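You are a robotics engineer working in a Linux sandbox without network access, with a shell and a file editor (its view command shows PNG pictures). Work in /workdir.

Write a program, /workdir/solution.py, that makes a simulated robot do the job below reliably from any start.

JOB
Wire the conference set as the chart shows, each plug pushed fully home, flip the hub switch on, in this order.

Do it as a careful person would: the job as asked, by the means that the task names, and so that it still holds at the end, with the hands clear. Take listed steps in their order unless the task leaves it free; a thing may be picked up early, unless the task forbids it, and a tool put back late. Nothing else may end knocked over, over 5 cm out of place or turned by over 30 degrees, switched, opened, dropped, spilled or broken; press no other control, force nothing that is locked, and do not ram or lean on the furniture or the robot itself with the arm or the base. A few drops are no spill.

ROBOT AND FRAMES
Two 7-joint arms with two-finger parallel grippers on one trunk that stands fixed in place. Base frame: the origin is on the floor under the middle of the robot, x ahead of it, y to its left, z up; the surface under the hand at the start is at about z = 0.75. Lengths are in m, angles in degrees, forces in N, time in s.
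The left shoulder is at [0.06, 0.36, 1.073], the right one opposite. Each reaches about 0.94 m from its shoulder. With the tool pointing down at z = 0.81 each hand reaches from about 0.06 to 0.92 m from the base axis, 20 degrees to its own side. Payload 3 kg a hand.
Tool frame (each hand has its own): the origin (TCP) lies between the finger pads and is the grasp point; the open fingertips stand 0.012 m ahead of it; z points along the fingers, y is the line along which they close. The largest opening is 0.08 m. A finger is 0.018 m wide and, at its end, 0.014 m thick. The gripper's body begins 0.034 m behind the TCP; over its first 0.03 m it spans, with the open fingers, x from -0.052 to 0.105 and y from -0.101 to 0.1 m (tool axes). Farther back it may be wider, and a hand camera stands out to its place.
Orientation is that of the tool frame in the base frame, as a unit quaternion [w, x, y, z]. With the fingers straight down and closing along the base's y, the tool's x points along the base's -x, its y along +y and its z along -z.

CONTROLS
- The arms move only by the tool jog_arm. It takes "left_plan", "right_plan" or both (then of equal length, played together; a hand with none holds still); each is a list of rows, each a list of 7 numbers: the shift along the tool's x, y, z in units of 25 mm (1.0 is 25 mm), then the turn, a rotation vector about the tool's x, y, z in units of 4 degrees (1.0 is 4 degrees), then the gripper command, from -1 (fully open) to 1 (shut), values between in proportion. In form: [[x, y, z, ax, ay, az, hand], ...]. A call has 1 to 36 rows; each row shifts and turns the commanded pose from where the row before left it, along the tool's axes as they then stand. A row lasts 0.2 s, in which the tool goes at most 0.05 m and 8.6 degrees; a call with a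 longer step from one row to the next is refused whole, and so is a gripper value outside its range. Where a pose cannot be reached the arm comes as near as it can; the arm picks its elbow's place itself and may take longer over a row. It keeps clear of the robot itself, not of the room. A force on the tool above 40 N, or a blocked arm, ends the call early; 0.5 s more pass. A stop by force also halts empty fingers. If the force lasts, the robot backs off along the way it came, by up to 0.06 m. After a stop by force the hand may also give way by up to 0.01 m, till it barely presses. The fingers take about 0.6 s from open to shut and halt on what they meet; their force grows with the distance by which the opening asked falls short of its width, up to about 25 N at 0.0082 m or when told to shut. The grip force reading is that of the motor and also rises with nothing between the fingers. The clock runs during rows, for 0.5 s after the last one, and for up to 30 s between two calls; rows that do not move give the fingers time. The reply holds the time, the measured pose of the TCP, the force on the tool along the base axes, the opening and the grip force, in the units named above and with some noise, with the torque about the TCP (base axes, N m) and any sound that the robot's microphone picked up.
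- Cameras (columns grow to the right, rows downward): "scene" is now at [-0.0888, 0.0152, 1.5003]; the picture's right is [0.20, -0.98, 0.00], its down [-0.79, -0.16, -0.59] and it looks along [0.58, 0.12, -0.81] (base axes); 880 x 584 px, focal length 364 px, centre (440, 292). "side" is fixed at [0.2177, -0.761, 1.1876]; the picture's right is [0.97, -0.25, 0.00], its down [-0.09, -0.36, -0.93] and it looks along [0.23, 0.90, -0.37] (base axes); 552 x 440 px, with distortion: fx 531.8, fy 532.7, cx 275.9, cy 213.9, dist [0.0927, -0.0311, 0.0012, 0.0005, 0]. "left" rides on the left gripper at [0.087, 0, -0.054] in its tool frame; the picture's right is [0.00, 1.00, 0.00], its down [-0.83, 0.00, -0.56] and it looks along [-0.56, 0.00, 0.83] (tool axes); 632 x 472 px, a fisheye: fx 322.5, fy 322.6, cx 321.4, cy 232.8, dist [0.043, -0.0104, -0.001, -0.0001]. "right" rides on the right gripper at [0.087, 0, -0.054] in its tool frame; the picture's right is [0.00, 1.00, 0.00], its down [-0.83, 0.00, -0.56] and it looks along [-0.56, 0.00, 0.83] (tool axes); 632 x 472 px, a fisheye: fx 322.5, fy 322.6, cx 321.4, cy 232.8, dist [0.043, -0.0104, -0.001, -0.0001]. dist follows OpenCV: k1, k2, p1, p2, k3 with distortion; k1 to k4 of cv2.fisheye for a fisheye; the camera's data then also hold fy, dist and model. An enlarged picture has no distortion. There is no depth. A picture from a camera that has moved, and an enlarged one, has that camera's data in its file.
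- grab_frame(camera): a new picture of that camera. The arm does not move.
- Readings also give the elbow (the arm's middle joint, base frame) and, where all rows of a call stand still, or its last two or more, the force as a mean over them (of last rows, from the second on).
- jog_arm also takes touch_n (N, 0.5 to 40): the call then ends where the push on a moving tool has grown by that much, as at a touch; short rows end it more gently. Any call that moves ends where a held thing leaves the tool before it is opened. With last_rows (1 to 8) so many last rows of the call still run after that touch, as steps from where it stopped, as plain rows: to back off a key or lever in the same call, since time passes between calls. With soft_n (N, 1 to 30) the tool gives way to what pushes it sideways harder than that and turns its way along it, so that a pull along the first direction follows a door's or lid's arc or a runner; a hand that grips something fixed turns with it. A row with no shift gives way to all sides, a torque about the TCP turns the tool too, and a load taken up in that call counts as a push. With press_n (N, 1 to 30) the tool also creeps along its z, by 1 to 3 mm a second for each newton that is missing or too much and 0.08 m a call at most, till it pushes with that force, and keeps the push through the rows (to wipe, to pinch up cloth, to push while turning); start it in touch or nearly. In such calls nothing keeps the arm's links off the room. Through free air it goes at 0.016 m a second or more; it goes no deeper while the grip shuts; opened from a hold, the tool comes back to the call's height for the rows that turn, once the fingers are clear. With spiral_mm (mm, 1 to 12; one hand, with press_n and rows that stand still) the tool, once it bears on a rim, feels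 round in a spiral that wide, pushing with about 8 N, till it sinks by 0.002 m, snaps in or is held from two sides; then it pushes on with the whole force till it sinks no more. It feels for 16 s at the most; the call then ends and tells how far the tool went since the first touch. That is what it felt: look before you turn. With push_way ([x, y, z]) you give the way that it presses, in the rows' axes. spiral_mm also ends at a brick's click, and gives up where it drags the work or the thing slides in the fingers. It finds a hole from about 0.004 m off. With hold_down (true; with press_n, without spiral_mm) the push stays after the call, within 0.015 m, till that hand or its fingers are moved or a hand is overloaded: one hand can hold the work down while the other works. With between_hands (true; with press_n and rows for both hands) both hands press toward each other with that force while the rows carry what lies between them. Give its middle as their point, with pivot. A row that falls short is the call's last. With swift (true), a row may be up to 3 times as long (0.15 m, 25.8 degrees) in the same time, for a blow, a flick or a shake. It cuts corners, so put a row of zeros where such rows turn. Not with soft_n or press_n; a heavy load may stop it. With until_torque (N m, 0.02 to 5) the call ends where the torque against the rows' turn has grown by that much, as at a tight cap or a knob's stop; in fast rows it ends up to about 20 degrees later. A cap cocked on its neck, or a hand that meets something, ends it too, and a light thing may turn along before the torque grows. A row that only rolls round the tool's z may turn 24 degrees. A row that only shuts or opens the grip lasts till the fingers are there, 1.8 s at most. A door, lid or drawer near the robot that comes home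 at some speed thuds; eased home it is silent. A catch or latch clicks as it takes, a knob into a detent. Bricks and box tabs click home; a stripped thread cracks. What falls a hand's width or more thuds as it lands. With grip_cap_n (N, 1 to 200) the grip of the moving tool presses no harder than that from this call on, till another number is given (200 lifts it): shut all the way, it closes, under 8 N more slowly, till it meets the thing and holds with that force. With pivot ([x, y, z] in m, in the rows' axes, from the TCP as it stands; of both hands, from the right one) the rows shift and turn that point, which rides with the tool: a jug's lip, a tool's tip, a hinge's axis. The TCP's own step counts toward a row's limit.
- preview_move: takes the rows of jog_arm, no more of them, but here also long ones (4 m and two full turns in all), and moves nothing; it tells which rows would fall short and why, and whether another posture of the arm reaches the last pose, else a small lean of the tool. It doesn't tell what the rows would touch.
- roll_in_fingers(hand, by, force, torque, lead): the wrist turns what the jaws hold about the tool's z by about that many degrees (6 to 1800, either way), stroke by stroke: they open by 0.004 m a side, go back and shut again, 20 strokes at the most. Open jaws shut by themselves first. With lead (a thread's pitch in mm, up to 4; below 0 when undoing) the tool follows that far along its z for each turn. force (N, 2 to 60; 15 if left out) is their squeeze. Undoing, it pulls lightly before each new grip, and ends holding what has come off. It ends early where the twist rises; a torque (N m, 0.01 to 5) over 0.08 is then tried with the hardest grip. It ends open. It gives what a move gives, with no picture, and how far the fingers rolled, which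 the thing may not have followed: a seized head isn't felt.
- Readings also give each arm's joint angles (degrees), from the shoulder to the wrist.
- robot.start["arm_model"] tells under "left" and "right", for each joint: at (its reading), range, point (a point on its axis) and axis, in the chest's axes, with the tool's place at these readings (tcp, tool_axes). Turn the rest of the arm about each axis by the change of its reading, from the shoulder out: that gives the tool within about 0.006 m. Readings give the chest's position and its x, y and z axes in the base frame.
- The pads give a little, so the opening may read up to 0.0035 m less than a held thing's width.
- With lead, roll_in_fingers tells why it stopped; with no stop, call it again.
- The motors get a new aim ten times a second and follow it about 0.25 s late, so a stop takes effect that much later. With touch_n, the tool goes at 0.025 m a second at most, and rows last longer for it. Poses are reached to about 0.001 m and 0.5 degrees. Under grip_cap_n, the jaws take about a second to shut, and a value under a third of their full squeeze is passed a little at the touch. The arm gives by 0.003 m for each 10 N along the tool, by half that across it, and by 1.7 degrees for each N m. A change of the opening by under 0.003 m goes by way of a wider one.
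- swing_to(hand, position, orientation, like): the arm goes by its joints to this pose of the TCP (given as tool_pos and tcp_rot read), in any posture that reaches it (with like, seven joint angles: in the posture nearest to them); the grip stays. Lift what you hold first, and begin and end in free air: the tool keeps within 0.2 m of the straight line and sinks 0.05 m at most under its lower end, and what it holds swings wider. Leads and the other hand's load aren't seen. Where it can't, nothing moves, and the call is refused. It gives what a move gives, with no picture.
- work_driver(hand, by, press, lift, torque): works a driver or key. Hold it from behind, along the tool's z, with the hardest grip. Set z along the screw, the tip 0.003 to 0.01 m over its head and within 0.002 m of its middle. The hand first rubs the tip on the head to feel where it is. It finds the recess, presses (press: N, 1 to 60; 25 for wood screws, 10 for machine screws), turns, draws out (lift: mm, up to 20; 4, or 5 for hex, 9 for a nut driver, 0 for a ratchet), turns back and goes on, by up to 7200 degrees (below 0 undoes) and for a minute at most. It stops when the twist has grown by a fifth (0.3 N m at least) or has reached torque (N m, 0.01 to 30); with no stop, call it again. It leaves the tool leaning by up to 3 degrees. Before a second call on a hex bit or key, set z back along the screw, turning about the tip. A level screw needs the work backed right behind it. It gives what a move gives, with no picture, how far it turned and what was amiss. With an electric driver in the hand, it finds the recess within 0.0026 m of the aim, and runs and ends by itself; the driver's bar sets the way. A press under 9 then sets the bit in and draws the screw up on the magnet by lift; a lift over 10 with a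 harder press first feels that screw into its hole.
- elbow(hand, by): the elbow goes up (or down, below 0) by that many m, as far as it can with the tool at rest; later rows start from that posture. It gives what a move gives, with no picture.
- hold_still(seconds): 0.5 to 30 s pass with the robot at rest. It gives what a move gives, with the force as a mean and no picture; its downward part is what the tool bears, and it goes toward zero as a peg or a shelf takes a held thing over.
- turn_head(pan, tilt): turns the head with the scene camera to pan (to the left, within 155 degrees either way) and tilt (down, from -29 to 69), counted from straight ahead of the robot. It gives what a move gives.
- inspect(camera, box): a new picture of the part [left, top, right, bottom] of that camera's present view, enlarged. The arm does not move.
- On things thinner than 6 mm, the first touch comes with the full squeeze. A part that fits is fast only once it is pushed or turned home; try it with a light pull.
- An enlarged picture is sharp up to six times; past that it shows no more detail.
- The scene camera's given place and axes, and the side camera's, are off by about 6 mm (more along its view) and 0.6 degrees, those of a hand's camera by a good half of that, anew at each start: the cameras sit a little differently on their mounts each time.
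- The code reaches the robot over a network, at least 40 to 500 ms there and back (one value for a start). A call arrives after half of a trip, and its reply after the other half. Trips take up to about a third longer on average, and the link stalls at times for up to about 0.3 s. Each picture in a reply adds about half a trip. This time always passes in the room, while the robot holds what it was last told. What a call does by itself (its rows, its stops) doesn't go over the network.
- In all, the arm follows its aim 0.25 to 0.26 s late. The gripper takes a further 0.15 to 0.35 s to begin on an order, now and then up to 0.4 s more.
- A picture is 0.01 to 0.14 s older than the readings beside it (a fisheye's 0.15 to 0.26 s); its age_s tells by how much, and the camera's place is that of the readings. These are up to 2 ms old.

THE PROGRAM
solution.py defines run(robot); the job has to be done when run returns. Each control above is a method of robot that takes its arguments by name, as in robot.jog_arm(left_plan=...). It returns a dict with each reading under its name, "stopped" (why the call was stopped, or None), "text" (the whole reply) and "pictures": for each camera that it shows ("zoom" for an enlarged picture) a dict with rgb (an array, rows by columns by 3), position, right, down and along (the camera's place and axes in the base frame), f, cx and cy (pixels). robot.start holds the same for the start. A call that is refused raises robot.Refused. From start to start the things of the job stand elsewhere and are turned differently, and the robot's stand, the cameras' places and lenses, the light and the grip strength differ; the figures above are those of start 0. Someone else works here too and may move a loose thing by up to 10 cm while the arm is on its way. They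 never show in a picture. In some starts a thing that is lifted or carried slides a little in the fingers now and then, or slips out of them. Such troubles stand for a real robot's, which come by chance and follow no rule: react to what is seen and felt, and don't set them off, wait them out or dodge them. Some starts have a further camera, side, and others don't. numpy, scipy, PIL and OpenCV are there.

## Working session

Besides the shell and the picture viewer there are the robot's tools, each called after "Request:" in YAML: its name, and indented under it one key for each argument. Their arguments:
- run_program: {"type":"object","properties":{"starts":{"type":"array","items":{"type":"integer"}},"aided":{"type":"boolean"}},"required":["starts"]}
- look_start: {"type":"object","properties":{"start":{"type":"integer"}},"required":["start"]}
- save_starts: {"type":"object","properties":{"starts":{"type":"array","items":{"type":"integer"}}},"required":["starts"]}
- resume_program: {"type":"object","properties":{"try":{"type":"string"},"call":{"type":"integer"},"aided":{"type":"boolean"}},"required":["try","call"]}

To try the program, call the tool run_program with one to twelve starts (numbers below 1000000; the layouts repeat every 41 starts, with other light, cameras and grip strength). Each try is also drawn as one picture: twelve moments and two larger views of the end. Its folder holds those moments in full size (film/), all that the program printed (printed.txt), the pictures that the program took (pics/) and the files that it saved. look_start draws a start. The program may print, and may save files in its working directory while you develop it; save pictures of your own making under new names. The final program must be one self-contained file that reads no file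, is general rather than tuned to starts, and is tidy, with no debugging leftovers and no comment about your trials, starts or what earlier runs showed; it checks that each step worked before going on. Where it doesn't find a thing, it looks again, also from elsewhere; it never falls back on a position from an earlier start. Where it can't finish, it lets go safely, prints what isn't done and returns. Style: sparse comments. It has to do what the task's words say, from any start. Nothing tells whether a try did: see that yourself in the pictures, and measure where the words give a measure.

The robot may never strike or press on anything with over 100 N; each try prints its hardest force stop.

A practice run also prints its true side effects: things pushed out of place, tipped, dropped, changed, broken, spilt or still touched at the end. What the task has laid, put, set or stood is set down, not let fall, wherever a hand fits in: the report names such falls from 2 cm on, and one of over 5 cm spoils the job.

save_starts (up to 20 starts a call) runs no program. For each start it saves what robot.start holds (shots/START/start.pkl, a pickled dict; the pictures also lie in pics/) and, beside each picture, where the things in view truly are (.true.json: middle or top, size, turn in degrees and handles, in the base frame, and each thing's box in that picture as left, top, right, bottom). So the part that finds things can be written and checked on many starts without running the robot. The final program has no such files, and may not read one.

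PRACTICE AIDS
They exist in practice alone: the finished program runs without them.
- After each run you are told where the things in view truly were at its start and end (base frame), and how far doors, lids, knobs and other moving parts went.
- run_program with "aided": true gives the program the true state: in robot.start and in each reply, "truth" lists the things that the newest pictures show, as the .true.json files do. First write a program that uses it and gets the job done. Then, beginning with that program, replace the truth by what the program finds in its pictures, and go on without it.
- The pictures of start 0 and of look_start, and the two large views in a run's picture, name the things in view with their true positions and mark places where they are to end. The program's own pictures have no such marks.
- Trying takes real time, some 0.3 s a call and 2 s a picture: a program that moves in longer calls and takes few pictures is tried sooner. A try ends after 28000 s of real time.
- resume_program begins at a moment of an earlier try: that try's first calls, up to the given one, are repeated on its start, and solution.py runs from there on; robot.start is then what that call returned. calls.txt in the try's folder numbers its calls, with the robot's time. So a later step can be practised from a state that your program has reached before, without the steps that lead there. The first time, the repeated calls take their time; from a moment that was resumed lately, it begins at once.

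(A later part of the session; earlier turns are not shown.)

```bash
cd /workdir && sed -n 170,185p src/80_job.py && cat src/70_plan.py
```

```text
        for side, radius in ((side, 0.06), (-side, 0.08)):
            if best.score > 0.94 or not arm.follow(sight_path(self.bench, grip, guess, side), step=0.025, still=1):
                break
            socket = find_socket(arm.look(guess.point, radius), grip.colour, guess, radius / 3)
            if socket and socket.score > best.score:
                self.bench.set_socket(grip.colour, end, best := socket)
        return best if best.score else None

    def push_in(self, grip, socket, feeling):
        """Pushes the plug into its socket, at once or after feeling for it; gives the grip with which the pin went in."""
        arm, way, lead_in = grip.arm, heading(socket.yaw), entry_path(grip, socket)[:-1]
        arm.snapped = False
        for trial in [skewed(grip, *feel) for feel in FEELS] if feeling else [grip]:
            place, axes = entry_path(trial, socket)[-1]
            if not arm.close_in(lead_in + [(place, axes)], way):
                break

REACH = 0.78
CRAMPED = 0.335
SNAGGED = 6
CARRY_HEIGHT = TABLE + 0.075
SAFE_HEIGHT = TABLE + 0.23
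# The hand leans back from tall devices, and then holds a plug farther behind its front.
HOLDS = {0: 18 * MM, 8: 22 * MM, 14: 24 * MM, 20: 26 * MM, 25: 30 * MM}

# place and axes are the tool's, hold is its place from the plug's front; without a socket the plug is only moved.
Grip = namedtuple("Grip", "arm colour socket place axes pitch width hold style posture", defaults=[None])
# Paths that draw a lead out by its cable till it hangs free, and that lay it down again.
Tow = namedtuple("Tow", "arm cable draw lay posture")


def hand_points(width):
    """Points on the fingers, the gripper's body with its box and its camera, and the wrist, in the tool frame."""
    inner = width / 2 / MM
    turn = np.arange(8) * np.pi / 4
    return MM * np.vstack([
        box_corners((-9, 9), (-inner - 14, inner + 14), (10, -6)),
        box_corners((-11, 11), (-inner - 26, inner + 26), [-21]),
        *(box_corners((-30 + abs(y) / 13, 0, 30 - abs(y) / 13), [y], (-34, -60, -100)) for y in np.linspace(-104, 104, 15)),
        box_corners([-52], (-21, 0, 21), (-48, -69, -90)),
        box_corners((70, 105), (-25, 0, 25), (-42, -70)),
        [(48 * np.cos(t), 48 * np.sin(t), z) for t in turn for z in (-125, -170)]])


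def gap_to(bench, points, place, near=0.27, plugs=True):
    """How far these points keep from the wall and from the things near a place."""
    gaps = [bench.wall - points[:, 1].max()]
    for origin, box_axes, box in bench.solids(plugs):
        if np.linalg.norm(origin[:2] - place[:2]) < near:
            beyond = np.abs((points - origin) @ box_axes - box.mean(1)) - np.ptp(box, axis=1) / 2
            gaps.append(beyond.max(1).min())
    return min(gaps)


def clearance(bench, place, axes, width, **options):
    return gap_to(bench, place + hand_points(width) @ axes.T, place, **options)


def dangles(bench, plug):
    """A plug that hangs from a socket by its pin seems to lie inside the device."""
    return gap_to(bench, plug.point + [HALF_BODY * heading(plug.yaw)], plug.point, plugs=False) < 0


def stretch(arm, point, yaw, pitch):
    """How far out the wrist is for this pose; infinite where the last joint can't turn so far."""
    out = point - 0.2 * tool_axes(yaw, pitch)[:, 2] - [0.06, 0.36 * arm.sign, 0]
    twist = arm.sign * (yaw - bearing(out))
    return np.hypot(out[0], out[1]) if -190 < twist < 105 and abs(yaw) < 150 else np.inf


def backed_off(bench, place, axes):
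    """The place, drawn away from the wall and the devices till the hand has room."""
    place = np.minimum(place, [np.inf, bench.wall - 0.115, np.inf])
    for _ in range(12):
        place[0] -= 5 * MM * (clearance(bench, place, axes, 0.02) < 0.01)
    return place


def lift_path(bench, grip):
    """Up, and round till the plug faces ahead."""
    raised, ahead = at_height(grip.place, CARRY_HEIGHT), tool_axes(0, grip.pitch)
    return [(grip.place + 5 * MM * UP, grip.axes), (raised, grip.axes),
            (backed_off(bench, np.minimum(raised, [0.49, 1, 1]), ahead), ahead)]


def sight_path(bench, grip, socket, side):
    """To where the hand camera sees a socket past the held plug."""
    axes = tool_axes(0, grip.pitch)
    place = backed_off(bench, at_height(socket.point + [-0.064, 0.045 * side, 0], TABLE + (122 + grip.pitch / 2) * MM), axes)
    return [(place - [0.025, 0, 0.022 + grip.pitch / 2 * MM], axes), (place, axes)]


def near_side(bench, grip, socket):
    """The side of a socket toward the held lead, from where its cable doesn't cross the view."""
    lead = np.vstack([bench.lines[grip.colour], grip.place])
    return 1 if socket.point[1] < min(lead[:, 1].mean(), bench.wall - 0.16) else -1


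def entry_path(grip, socket):
    """To where the held plug's pin stands just before a socket."""
    way, axes = heading(socket.yaw), tool_axes(socket.yaw, grip.pitch)
    start = socket.point + frame(socket.yaw) @ grip.hold - (KINDS[grip.colour].pin + 5) * MM * way
    return [(start - 0.014 * way + 0.025 * UP, axes), (start, axes)]


def skewed(grip, nose_up, left):
    """The grip as it is if the plug was tilted about its heel, or off to the side, when it was taken."""
    heel = np.array([-25, 0, -3]) * MM
    return grip._replace(pitch=grip.pitch - nose_up, hold=heel + frame(0, -nose_up) @ (grip.hold - heel) - [0, left * MM, 0])


def exit_path(place, axes):
    """From a seated plug up and back, away from the devices."""
    back = heading(bearing(axes[:, 0]))
    return [(place + up * UP + far * back, axes) for up, far in ((0.03, 0.008), (0.06, 0.03), (SAFE_HEIGHT - place[2], 0.045))]


def from_above(path):
    """A path with the way down to it and the way up from it."""
    first, last = ((at_height(place, SAFE_HEIGHT), axes) for place, axes in (path[0], path[-1]))
    return [first, *path, last]


def route(bench, grip):
    """The poses that a grip commits the arm to."""
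    path = [(grip.place, grip.axes)] + lift_path(bench, grip)
    if grip.socket:
        path += sight_path(bench, grip, grip.socket, near_side(bench, grip, grip.socket)) + entry_path(grip, grip.socket)
        path += exit_path(path[-1][0] + 0.015 * heading(grip.socket.yaw), path[-1][1])
    return from_above(path)


def seated_strands(bench, colour):
    """Points on the seated plugs, and on the half of this lead that rises to one."""
    line = bench.lines[colour]
    line = line[len(line) // 2:] if len(bench.open_ends(colour)) == 1 else line[:0]
    line = bench.view.slide_to(line, TABLE + np.interp(bench.rear - line[:, :1], [0.05, 0.15], [30, 6]) * MM)
    sockets = [bench.socket(*port) for port in bench.plugged]
    return np.vstack([line] + [socket.point - np.outer(np.arange(0, 55, 2) * MM, heading(socket.yaw)) for socket in sockets])


def find_strands(bench, view, colour, plug, drift):
    """Points near a plug where both views allow a strand that the fingers must not catch."""
    grid = level_grid(plug.point, 0, 0.09, 0.09, MM)
    shares = lead_shares(view, grid, MM)
    axes, kind = frame(plug.yaw), KINDS[colour]
    local = level_grid(np.array([-0.01, 0, 0]), 0, 0.04, 0.04, 2 * MM).reshape(-1, 3)

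    def seen(other, height):
        points = at_height(plug.point, TABLE + height * MM) + local @ axes.T
        share = on_grid(shares[other], grid, view.slide_to(points, plug.point[2]))
        return (share > 0.5) & (bench.cable_at(other, points - drift) > 0.5), points

    own = np.abs(local[:, 1]) < (kind.width / 2 + 8) * MM
    top = (np.abs(local[:, 1]) < (kind.width / 2 - 1) * MM) & (np.abs(local[:, 0]) < HALF_BODY)
    strands = [seated_strands(bench, colour)]
    for other in KINDS:
        if other == colour:
            here, points = seen(other, 3)
            strands.append(points[here & ~own])
            continue
        highest = 32 if len(bench.open_ends(other)) < 2 else 14 if (seen(other, kind.height)[0] & top).sum() > 3 else 2
        for height in range(2, highest + 1, 6):
            here, points = seen(other, height)
            room = bench.hub.point[0] - points[:, 0]
            strands.append(points[here & (height <= np.interp(room, [0.1, 0.2], [32, 14]))
                                  & (height >= np.interp(room, [0.05, 0.11], [20, 0]) * (highest > 14))])
    bodies = box_corners(*(np.arange(-h, h + 1, 2) * MM for h in (20, 6, 4)))
    strands += [other.point + drift + bodies @ frame(other.yaw).T for plugs in bench.loose.values() for other in plugs
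                if 0.012 < np.linalg.norm(other.point + drift - plug.point) < 0.13]
    return np.vstack(strands)


def rests_on_strand(plug, strands):
    along, aside, up = ((strands - plug.point) @ frame(plug.yaw)).T / MM
    aside = aside[(np.abs(along) < 24) & (np.abs(aside) < 20) & (up < 16)]
    return min((aside > 5).sum(), (aside < -5).sum()) > 3


def snagging(strands, place, axes, width):
    """Cost of the strands that the fingers would straddle or press down on coming to this place."""
    local = np.abs((strands - place) @ axes[:, :2]) / MM
    near = ramp(local[:, 0], 13, 9) * (strands[:, 2] > place[2] - 13.5 * MM)
    beyond = local[:, 1] - width / 2 / MM
    return 12 * np.tanh((near * ramp(beyond, 3, 0)).sum() / 4) + 3 * np.tanh((near * ramp(beyond, 17, 13)).sum() / 60)


def seating_cost(bench, arm, colour, end, pitch):
    """How badly the hand, leaning so, fits in once the plug is home and has pushed the device back to the rail."""
    socket, pushed = bench.socket(colour, end), copy(bench)
    socket, pushed.devices = socket._replace(point=np.r_[bench.rear, socket.point[1:]]), dict(bench.devices)
    pushed.set_socket(colour, end, socket)
    seat = socket.point - HOLDS[pitch] * heading(socket.yaw) + 9 * MM * UP
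    out = stretch(arm, seat, socket.yaw, pitch)
    own, others = (clearance(pushed, seat, tool_axes(socket.yaw, pitch), 0.01, near=near) for near in (0.05, 0.27))
    if out > REACH or own < MM:
        return np.inf
    return 2 * out + 3 * ramp(others, 6 * MM, 0) + 3 * ramp(others, 0, -20 * MM)


def grip_poses(bench, arm, colour, plug, end):
    """Cost and grip for each way of setting the fingers on a plug that the room allows."""
    kind = KINDS[colour]
    uses = [(8, None, pitch) for pitch in (0, 8, 20)]
    uses += [(seating_cost(bench, arm, colour, end, pitch), bench.socket(colour, end), pitch) for pitch in HOLDS if end]
    turns = [(0, 10)] + [(turn, 7) for turn in (0, -10, 10, -20, 20)]
    for (cost, goal, pitch), (turn, spare), roll in product(uses, turns, (0, -8, 8)):
        yaw, slant, tilt = wrap(plug.yaw + turn), np.radians(abs(turn)), np.sin(np.radians(abs(roll)))
        width = (kind.width + spare + 18 * np.sin(slant)) / np.cos(slant) * MM
        upright = frame(yaw, 0, roll)
        axes = upright @ tool_axes(0, pitch)
        height = tip_depth(pitch) + (width / 2 + 0.01) * tilt
        middle = at_height(plug.point + (HALF_BODY - HOLDS[pitch]) * heading(plug.yaw), arm.table + kind.height / 2 * MM)
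        place = middle + upright[:, 2] * (arm.table + height - middle[2]) / upright[2, 2]
        out = stretch(arm, place, yaw, pitch)
        if cost < np.inf and out < REACH and (gap := clearance(bench, place, axes, width)) > 0:
            hold = np.array([-HOLDS[pitch], 0, height - (kind.height + kind.width * tilt) / 2 * MM])
            yield (cost + pitch / 15 + abs(turn) / 8 + abs(roll) / 5 - spare / 4 + 4 * ramp(gap, 8 * MM, -2 * MM) + out,
                   Grip(arm, colour, goal, place, axes, pitch, width, hold, (goal is None, pitch, turn)))


def tip_depth(pitch):
    """How far the fingertips stand below the tool's origin."""
    return (12.3 * np.cos(np.radians(pitch)) + 8 * np.sin(np.radians(pitch))) * MM


def best_grip(bench, arms, colour, plug, end, tried, strands=np.empty((0, 3))):
    """The cheapest grip that catches no other strand; None if there is none."""
    options = [(cost + snag + 2.5 * tried[grip.style] + 2 * tried[grip.socket is None], grip)
               for arm in arms for cost, grip in grip_poses(bench, arm, colour, plug, end)
               if (snag := snagging(strands, grip.place, grip.axes, grip.width)) < SNAGGED]
    postures, best, least = {}, None, np.inf
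    for cost, grip in sorted(options, key=lambda option: option[0]):
        if cost > least:
            break
        if (grip.arm, grip.style) not in postures:
            postures[grip.arm, grip.style] = grip.arm.linkage.easiest_posture(route(bench, grip), bench.wall)
        strain, posture = postures[grip.arm, grip.style]
        if cost + strain < least:
            best, least = grip._replace(posture=posture), cost + strain
    return best


def boot_hold(pitch):
    """How far behind a plug's front the fingers close on its boot."""
    return (42 + pitch / 6) * MM


def nearer_arm(bench, arms, socket):
    return arms[int(socket.point[1] < bench.middle + 0.12)]


def boot_grip(bench, arms, colour, end):
    """The most upright grip behind a seated plug that leaves the hand room to push it."""
    socket, width = bench.socket(colour, end), (KINDS[colour].width + 7) * MM
    arm = nearer_arm(bench, arms, socket)
    for pitch in (0, 8, 14, 20, 25):
        place = at_height(socket.point - boot_hold(pitch) * heading(socket.yaw), arm.table + SOCKET_HEIGHT + 3 * MM)
        axes = tool_axes(socket.yaw, pitch)
        if clearance(bench, place + [8 * MM, 0, 0], axes, width, plugs=False) > 2 * MM or pitch == 25:
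            strain, posture = arm.linkage.easiest_posture(from_above([(place, axes)]), bench.wall)
            if strain < np.inf:
                return Grip(arm, colour, socket, place, axes, pitch, width, None, None, posture)
    return None


def block_goal(bench):
    """Where the power block is set down: beside the last device, and far enough forward to leave the hand room."""
    edge = max((origin + box_corners(*box) @ axes.T)[:, 1].max() for origin, axes, box in bench.solids())
    left = max(edge + BLOCK_SIZE[1] / 2 + 0.015, bench.middle + 0.385)
    return backed_off(bench, np.array([0.55, left, TABLE + BLOCK_SIZE[2]]), tool_axes(0, -12))


def pairings(bench, colour):
    """The open ends with their plugs, best first, so that the lead neither crosses itself nor covers its other plug."""
    ends, plugs = bench.open_ends(colour), bench.loose[colour]
    if len(ends) == 1 or len(plugs) == 1:
        return [(end, plugs[0]) for end in ends]
    ends.sort(key=lambda end: bench.socket(colour, end).point[1])
    plugs = sorted(plugs, key=lambda plug: plug.point[1])
    spans = [side * (bench.socket(colour, end).point[1] - other.point[1])
             for side, end, other in zip((-1, 1), ends, plugs[::-1])]
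    first = np.argmin(spans) if min(spans) > 0.06 else np.argmax(spans)
    return [(ends[i], plugs[i]) for i in (first, 1 - first) if i == first or spans[i] > 0.02]


def crowding(bench, colours, points):
    """From 0 where fingers have room around these points to 1 where one of these leads lies on them."""
    taken = np.any([bench.cables[colour] for colour in colours], axis=0)
    if not taken.any():
        return np.zeros(points.shape[:-1])
    return on_grid(ramp(ndimage.distance_transform_edt(~taken) * BENCH_CELL, 0.04, 0), bench.grid, points)


def free_spot(bench, grip, wanted):
    """A place near the wanted one where a held plug can lie with room for the fingers."""
    spots = box_corners(np.arange(0.39, 0.481, 0.01), wanted[1] + np.arange(-0.08, 0.081, 0.01), [TABLE])
    bodies = spots[:, None] + np.outer([-0.01, 0, 0.01], heading(0))
    costs = 0.3 * crowding(bench, KINDS.keys() - {grip.colour}, bodies).mean(1)
    costs += np.linalg.norm((spots - wanted)[:, :2], axis=1)
    costs += [stretch(grip.arm, spot, 0, grip.pitch) > REACH or spot[1] > bench.wall - 0.12 for spot in spots]
    return spots[costs.argmin()]
```

```bash
cd /workdir && cat src/40_plug.py src/72_tow.py && cat t20.py
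```

```text
def disc(width, cell):
    return cv2.getStructuringElement(cv2.MORPH_ELLIPSE, (int(width / cell) | 1,) * 2)


def ramp(value, low, high):
    return np.clip((value - low) / (high - low), 0, 1).astype(np.float32)


def lead_shares(view, grid, cell):
    """How much each point of a level grid looks like a part of each lead."""
    rgb = view.sample(grid, cell)
    shown = view.shows(grid)
    light, red, blue = np.moveaxis(tones(rgb * 100 / np.median(rgb[shown if shown.any() else ~shown] + 1, axis=0)), -1, 0)
    grey = ramp(np.hypot(red, blue), 0.45, 0.25) * shown
    pale = (light + 1.5 * blue * grey).astype(np.float32)
    thin, wide = disc(7 * MM, cell), disc(30 * MM, cell)
    floor = cv2.morphologyEx(cv2.morphologyEx(pale, cv2.MORPH_CLOSE, thin), cv2.MORPH_OPEN, wide)
    usual = cv2.medianBlur(np.clip((pale - 4) * 80, 0, 255).astype(np.uint8), int(0.06 / cell) | 1) / 80 + 4
    floor = np.maximum(floor, usual - 0.05)
    ceiling = cv2.morphologyEx(cv2.morphologyEx(light, cv2.MORPH_OPEN, thin), cv2.MORPH_CLOSE, wide)
    fringe = cv2.dilate(ramp(blue, 0.35, 0.6), disc(6 * MM, cell))
    return {"black": ramp(ceiling - light, 0.4, 0.8) * grey, "white": ramp(pale - floor, 0.12, 0.4) * grey * (1 - fringe),
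            "red": ramp(red, 0.3, 0.8) * shown, "blue": ramp(blue, 0.35, 0.8) * shown,
            "green": ramp(-red - np.maximum(blue, 0), 0.25, 0.6) * shown}


@cache
def plug_parts(colour):
    """Corners of a plug's body, its boot and the start of its cable; x is ahead, from the body's middle."""
    half = np.array([HALF_BODY / MM, KINDS[colour].width / 2, KINDS[colour].height / 2]) - 3
    ball = np.delete(box_corners(*[(-1, 0, 1)] * 3), 13, axis=0)
    body = [corner * half + 2.9 * way / np.linalg.norm(way)
            for corner in box_corners(*[(-1, 1)] * 3) for way in ball if min(corner * way) >= 0]
    rings = [[(x, r * np.cos(t), r * np.sin(t)) for t in np.arange(8) * np.pi / 4]
             for x, r in ((-14, 4.15), (-23, 2.75), (-23, 1.9), (-33, 1.9))]
    return [np.array(body) * MM, np.vstack(rings[:2]) * MM, np.vstack(rings[2:]) * MM]


def silhouette(view, parts, point, yaw, cell):
    """What a level plug covers, in this view, of the level grid around its middle."""
    half = int(PLUG_RADIUS / cell)
    image = np.zeros((6 * half + 3,) * 2, np.float32)
    for part in parts:
        cells = (view.slide_to(point + part @ frame(yaw).T, point[2]) - point)[:, 1::-1] / cell + half
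        cv2.fillConvexPoly(image, cv2.convexHull(np.round(48 * cells + 16).astype(np.int32)), 1, shift=4)
    return cv2.resize(image, (2 * half + 1,) * 2, interpolation=cv2.INTER_AREA)


def plug_template(view, colour, point, yaw, cell):
    """Weights that reward a plug's outline, as this view sees it, and nothing like it close around."""
    inside = silhouette(view, plug_parts(colour), point, yaw, cell)
    around = cv2.dilate(inside, disc(7 * MM, cell)) - inside
    return inside / inside.sum() - around / around.sum()


def match_plugs(view, colour, grid, cell, share):
    """Plugs of this colour on a level grid, best first."""
    body = cv2.GaussianBlur(share, (0, 0), 5 * MM / cell)
    peaks = np.argwhere((body > 0.35) & (body == ndimage.maximum_filter(body, int(0.016 / cell))))
    play = int(0.012 / cell)
    margin = int(PLUG_RADIUS / cell) + play
    padded = np.pad(share, margin)
    found = []
    for i, j in sorted(peaks, key=lambda p: -body[tuple(p)])[:12]:
        patch = padded[i:i + 2 * margin + 1, j:j + 2 * margin + 1]

        def match(yaw):
            score = cv2.matchTemplate(patch, plug_template(view, colour, grid[i, j], yaw, cell), cv2.TM_CCORR)
            shift = np.array(np.unravel_index(score.argmax(), score.shape)) - play
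            return Sighting(grid[i, j] + np.r_[shift, 0] * cell, wrap(yaw), float(score.max()))

        rough = max(map(match, range(-180, 180, 12)), key=lambda s: s.score)
        found.append(max(map(match, range(rough.yaw - 8, rough.yaw + 9)), key=lambda s: s.score))
    return distinct(found, 18 * MM)


def likeness(rgb, colour):
    """Rises where a picture passes from its surroundings onto a plug of this colour."""
    light, red, blue = np.moveaxis(tones(rgb), -1, 0)
    return {"black": 0.75 * (blue - red) - 0.15 * light, "white": 2 * light, "red": red, "blue": blue, "green": -red}[colour]


def match_outline(view, colour, guess, reach, cell, turns, rear=-np.inf, front=np.inf):
    """The level plug near a guess whose outline fits best; only the part from `rear` to `front` counts."""
    near = level_grid(np.zeros(3), 0, PLUG_RADIUS, PLUG_RADIUS, cell)
    grid = level_grid(guess.point, 0, reach + PLUG_RADIUS, reach + PLUG_RADIUS, cell)
    image = edges(likeness(view.sample(grid, cell), colour), 1.0) * view.shows(grid)[..., None]
    found = []
    for yaw in guess.yaw + np.array(turns):
        template = edges(0.1 * silhouette(view, plug_parts(colour)[:2], guess.point, yaw, cell), 1.0)
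        template[(near @ heading(yaw) < rear) | (near @ heading(yaw) > front)] = 0
        score = cv2.matchTemplate(image, template, cv2.TM_CCORR) / np.abs(template).sum()
        i, j = np.unravel_index(score.argmax(), score.shape)
        found.append(Sighting(grid[i + len(near) // 2, j + len(near) // 2], wrap(yaw), score[i, j]))
    return max(found, key=lambda plug: plug.score)


def fit_plug(view, colour, guess):
    """Refines a loose plug's place and heading by its outline and scores it by its colour."""
    plug = match_outline(view, colour, guess, 12 * MM, 0.7 * MM, range(-16, 17, 4))
    # The shaded back of a white plug can't be told from the table.
    plug = match_outline(view, colour, plug, 7 * MM, 0.3 * MM, np.arange(-3, 3.1, 0.5),
                         -9 * MM if colour == "white" else -np.inf)
    share = lead_shares(view, level_grid(plug.point, 0, PLUG_RADIUS, PLUG_RADIUS, MM), MM)[colour]
    return plug._replace(score=float((share * plug_template(view, colour, plug.point, plug.yaw, MM)).sum()))


def fit_seated_plug(view, colour, socket):
    """Middle of the front of a seated plug, seen from above."""
    plug = socket._replace(point=socket.point - HALF_BODY * heading(socket.yaw))
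    plug = match_outline(view, colour, plug, 0.035, 0.7 * MM, range(-24, 25, 4))
    # The plug's front runs into its mirror image on the glossy plate.
    plug = match_outline(view, colour, plug, 4 * MM, 0.25 * MM, np.arange(-3, 3.1, 0.5), front=10 * MM)
    return plug._replace(point=plug.point + HALF_BODY * heading(plug.yaw))


def fit_front(view, near):
    """The nearest point of a device's front, from the dark line where that meets the table."""
    grid = level_grid(near.point - SOCKET_HEIGHT * UP, near.yaw, 8 * MM, 26 * MM, 0.2 * MM)[:, ::2]
    ahead, left = np.linspace(-8, 8, len(grid)), np.linspace(-26, 26, grid.shape[1])
    grey = tones(view.sample(grid, 0.2 * MM))[..., 0].T
    places, depths = strongest(ndimage.gaussian_filter(grey, 2, order=(0, 2), mode="nearest"), ahead)
    tilts, levels = (values.reshape(-1, 1) for values in np.meshgrid(np.arange(-0.12, 0.12, 0.004), ahead))
    lines = (np.abs(places - levels - tilts * left) < 0.25) & (depths > 0.005)
    line = lines[lines.sum(1).argmax()]
    if line.mean() < 0.25:
        return None
    tilt, level = np.polyfit(left[line], places[line], 1)
    return Sighting(near.point + level * MM * heading(near.yaw), near.yaw - np.degrees(tilt), line.mean())



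CABLE_OPENING = 14 * MM
# Where a lowered plug comes to lie, from the place where it first touches the table.
LANDING = box_corners((-0.055, -0.04, -0.025), (-0.01, 0.01), [0])


def fit_cable(view, colour, guess):
    """Refines the place and heading of a stretch of cable."""
    grid = level_grid(guess.point, 0, 0.045, 0.045, MM)
    share = lead_shares(view, grid, MM)[colour]
    found = []
    for yaw in guess.yaw + np.arange(-24, 25, 3):
        strip = level_grid(guess.point, yaw, 0.012, 0.02, MM)
        scores = ndimage.correlate1d(on_grid(share, grid, strip).mean(0), np.r_[-1, -1, 0, 0, 0, 2, 2, 2, 0, 0, 0, -1, -1] / 6)
        found.append(Sighting(strip[len(strip) // 2, scores.argmax()], yaw, scores.max()))
    return max(found, key=lambda cable: cable.score)


def cable_grips(bench, colour, tried):
    """Cost, place with its heading toward the plug that would hang lowest, and that plug's drop, for each free stretch."""
    line, whole = bench.lines[colour], len(bench.open_ends(colour)) == 2
    others = [points for other, points in bench.lines.items() if other != colour]
    for i in range(12, len(line) - 12, 2):
        near, far, yaw = i * TRACE_STEP, (len(line) - i) * TRACE_STEP, bearing(line[i - 2] - line[i + 2])
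        along, aside, _ = np.abs((np.vstack(others + [line[:i - 10], line[i + 10:]]) - line[i]) @ frame(yaw)).T
        gap = np.maximum(along - 9 * MM, aside - CABLE_OPENING / 2 - 14 * MM).min()
        if gap > 0 and on_grid(bench.shares[colour], bench.grid, line[i - 1:i + 2]).min() > 0.2 and (whole or near < 0.2):
            cost = 12 * (abs(near - far) if whole else near) + 4 * ramp(gap, 9 * MM, 0)
            cost += 3 * sum(np.linalg.norm((place - line[i])[:2]) < 0.025 for place in tried)
            hang = (max(near, far) if whole else near) + max(LEAD_LENGTH - near - far, 0) / 2
            yield cost, Sighting(line[i], yaw + 180 * (whole and far > near), 1.0), hang


def lay_path(table, spot, way, long, short):
    """Down and back from over a spot with both hanging strands taut, so that they lie straight and drop off the fingers."""
    spot, back = at_height(spot, table + 0.018), -heading(way)
    arc = [spot + (long - short + (short - 0.02) * np.sin(angle)) * back + short * np.cos(angle) * UP
           for angle in np.linspace(0, np.arccos(0.042 / short), 6)]
    return [spot + (long + 0.035) * UP, spot + (long + 0.005) * UP] + arc


def tether(bench, colour, point, hang):
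    """The point, drawn toward a lead's seated plug till the cable from there to the hand is slack."""
    for end in set(ENDS) - set(bench.open_ends(colour)):
        out = point - bench.socket(colour, end).point + [0.04, 0, 0]
        radius = np.sqrt(max((LEAD_LENGTH - 0.06 - hang) ** 2 - out[2] ** 2, 0.1 ** 2))
        point = point - at_height(out, 0) * max(1 - radius / np.hypot(*out[:2]), 0)
    return point


def lay_spots(bench, colour, landing, ways):
    """Costs, places and headings for laying a lead down, with room where its plugs may land (from the place)."""
    wanted = np.mean([(bench.socket(colour, end) or bench.hub).point[1] for end in bench.open_ends(colour)])
    options = box_corners(np.arange(0.37, 0.511, 0.02), bench.middle + np.arange(-0.4, 0.391, 0.015), ways)
    spots, ways = options * [1, 1, 0] + TABLE * UP, options[:, 2]
    points = spots[:, None] + landing @ Rotation.from_rotvec(np.outer(-ways, UP), degrees=True).as_matrix()
    crowd, ahead = crowding(bench, KINDS.keys() - {colour}, points), points[..., 0]
    costs = 4 * (crowd.mean(1) + crowd.max(1)) + 3 * np.abs(points[..., 1].mean(1) - wanted) + np.abs(ways) / 45
    costs += 5 * ramp(ahead.min(1), 0.44, 0.3) ** 2 + 3 * ramp(ahead.max(1) + np.abs(ways) * MM, 0.51, 0.56)
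    costs += 10 * ramp(np.abs(points[..., 1] - bench.middle).max(1), 0.38, 0.42)
    return [(costs[i], spots[i], ways[i]) for i in costs.argsort()[:600] if ahead[i].min() > 0.3]


def has_room(bench, arm, place, yaw):
    return CRAMPED < stretch(arm, place, yaw, 0) < REACH and clearance(bench, place, tool_axes(yaw), CABLE_OPENING) > 4 * MM


def draw_path(bench, arm, colour, place, axes, hang, above):
    """Up and away from the plugs, so that they slide out from under other leads; a lead that slips falls on the table."""
    line = bench.lines[colour]
    hanging = line if len(bench.open_ends(colour)) == 2 else line[:int(hang / TRACE_STEP)]
    away = 0.2 * hang * heading(bearing(place - hanging.mean(0)))
    path = [(place, axes)]
    for share, nearest in ((0.3, FRONT_EDGE + 0.04), (0.9, FRONT_EDGE + 0.08)):
        point = place + away + share * np.array([0, np.clip(above[1] - place[1], -hang / 3, hang / 3), hang])
        point[0] = np.clip(point[0], nearest, 0.47)
        while stretch(arm, point, 0, 0) < CRAMPED:
            point[0] += 0.01
        path.append((backed_off(bench, tether(bench, colour, point, hang), axes), axes))
    return path


def tow_paths(bench, arm, colour, cable, hang, yaw):
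    """Cost and paths of a tow for a hand that takes the cable at this heading; None if the arm can't make it."""
    place = at_height(cable.point, arm.table + tip_depth(0))
    if not has_room(bench, arm, place, yaw):
        return None
    facing, ahead, short, landing = cable.yaw, 0.03, hang, LANDING
    if len(bench.open_ends(colour)) == 2:
        side = np.copysign(1, (place - bench.lines[colour].mean(0)) @ heading(cable.yaw + 90))
        facing, ahead, short = cable.yaw - 90 * side, 0, np.clip(LEAD_LENGTH - hang, 0.06, hang)
        lag = hang - short
        landing = np.vstack([LANDING + [-back, left * side, 0]
                             for back, left in ((0, 0.033 - 0.14 * lag), (lag, -0.03 - 0.1 * lag), (lag, -0.042 - 0.45 * lag))])
    for cost, spot, way in lay_spots(bench, colour, landing, range(-90, 91, 15)):
        turned = wrap(yaw + way - facing)
        above, *lay = lay_path(arm.table, spot - ahead * heading(way), way, hang, short)
        if (bench.on_table(lay[-1] + [0.025, 0, 0]) and abs(turned - yaw) < 175
                and np.allclose(tether(bench, colour, above, hang), above)
                and all(has_room(bench, arm, point, turned) for point in (lay[-1], lay[1], above))):
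            draw = draw_path(bench, arm, colour, place, tool_axes(yaw), hang, above) + [(above, tool_axes(turned))]
            return cost + abs(turned - yaw) / 90, draw, [(point, tool_axes(turned)) for point in lay]
    return None


def best_tow(bench, arms, colour, tried):
    options = []
    for cost, cable, hang in sorted(cable_grips(bench, colour, tried), key=lambda option: option[0]):
        for arm, turn in product(arms, (0, 180)) if len(options) < 12 else ():
            if paths := tow_paths(bench, arm, colour, cable, hang, wrap(cable.yaw + turn)):
                options.append((cost + paths[0], arm, cable, *paths[1:]))
    best, least = None, np.inf
    for cost, arm, cable, draw, lay in sorted(options, key=lambda option: option[0]):
        if cost < least - 0.5:
            strain, posture = arm.linkage.easiest_posture(from_above(draw + lay), bench.wall)
            if cost + strain < least:
                best, least = Tow(arm, cable, draw, lay, posture), cost + strain
    return best


def hoist_paths(bench, grip):
    """Paths that lift a lead clear of the others by a held plug, and that lower it into a loop on top of them."""
    arm, axes = grip.arm, tool_axes(0, grip.pitch)
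    goal, top = (grip.socket or bench.hub).point[1], LEAD_LENGTH + 0.03
    spots = lay_spots(bench, grip.colour, np.vstack([LANDING + [0, left, 0] for left in (-0.02, 0.02)]), [0])
    spot = next(at_height(spot, arm.table) for _, spot, _ in spots if abs(spot[1] - goal) > 0.06)
    side = np.copysign(1, goal - spot[1])
    draw = [np.array([0.44, arm.aim[1], arm.table + top / 2]), spot + [0.05, 0, top]]
    lay = spot + [(0.05, 0, top - 0.04), (-0.08, 0, top - 0.19), (-0.08, 0.09 * side, top - 0.3), (0, 0.11 * side, 0.08)]
    return [[(backed_off(bench, np.maximum(point, [0.39, -1, 0]), axes), axes) for point in path] for path in (draw, lay)]
from dev import *
from ins import insertions
from multiprocessing import Pool
def tilted(colour,tilt,roll=0):
    P=[p@frame(0,tilt,roll).T for p in plug_parts(colour)[:2]]
    low=min(p[:,2].min() for p in P)+(KINDS[colour].height/2-0.1)*MM
    return [p-[0,0,low] for p in P]
def tfit(view,colour,guess,tilts,cell=0.3*MM,reach=7*MM,roll=0):
    near = level_grid(np.zeros(3), 0, PLUG_RADIUS, PLUG_RADIUS, cell)
    grid = level_grid(guess.point, 0, reach + PLUG_RADIUS, reach + PLUG_RADIUS, cell)
    image = edges(likeness(view.sample(grid, cell), colour), 1.0) * view.shows(grid)[..., None]
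    out=[]
    for t in tilts:
        best=-1
        for dy in (-1,0,1):
            template = edges(0.1 * silhouette(view, tilted(colour,t,roll), guess.point, guess.yaw+dy, cell), 1.0)
            score = cv2.matchTemplate(image, template, cv2.TM_CCORR) / np.abs(template).sum()
            best=max(best,score.max())
        out.append(best)
    return np.array(out)
def job(run):
    L={q['n']:q for q in load(run)};o=[]
    for i in insertions():
        if i['run']!=run: continue
        q=L[i['n']];v=view(q);c=i['c']
        g=Sighting(np.array([i['fit'][0]*MM,i['fit'][1]*MM,0.75+KINDS[c].height/2*MM]),i['fit'][2],0)
        T=np.arange(-20,21,2);s=tfit(v,c,g,T)
        o.append((run[5:],i['n'],c,i['p'],i['roll'],i['res'],i['fit'][3],int(T[s.argmax()]),round(float(s.max()),3),round(float(s.max()-s[10]),3)))
    return o
if __name__=='__main__':
    cv2.setNumThreads(1)
    R=sum(Pool(4).map(job,sorted({i['run'] for i in insertions()})),[]);pickle.dump(R,open('v/tilt.pkl','wb'))
    for c in KINDS:
        for ps in ((0,8),(14,20,25)): print(c,ps,sorted(r[7] for r in R if r[2]==c and r[3] in ps and r[5]=='first'))
    for r in R:
        if r[5]!='first' and r[4]==0: print(r)
```

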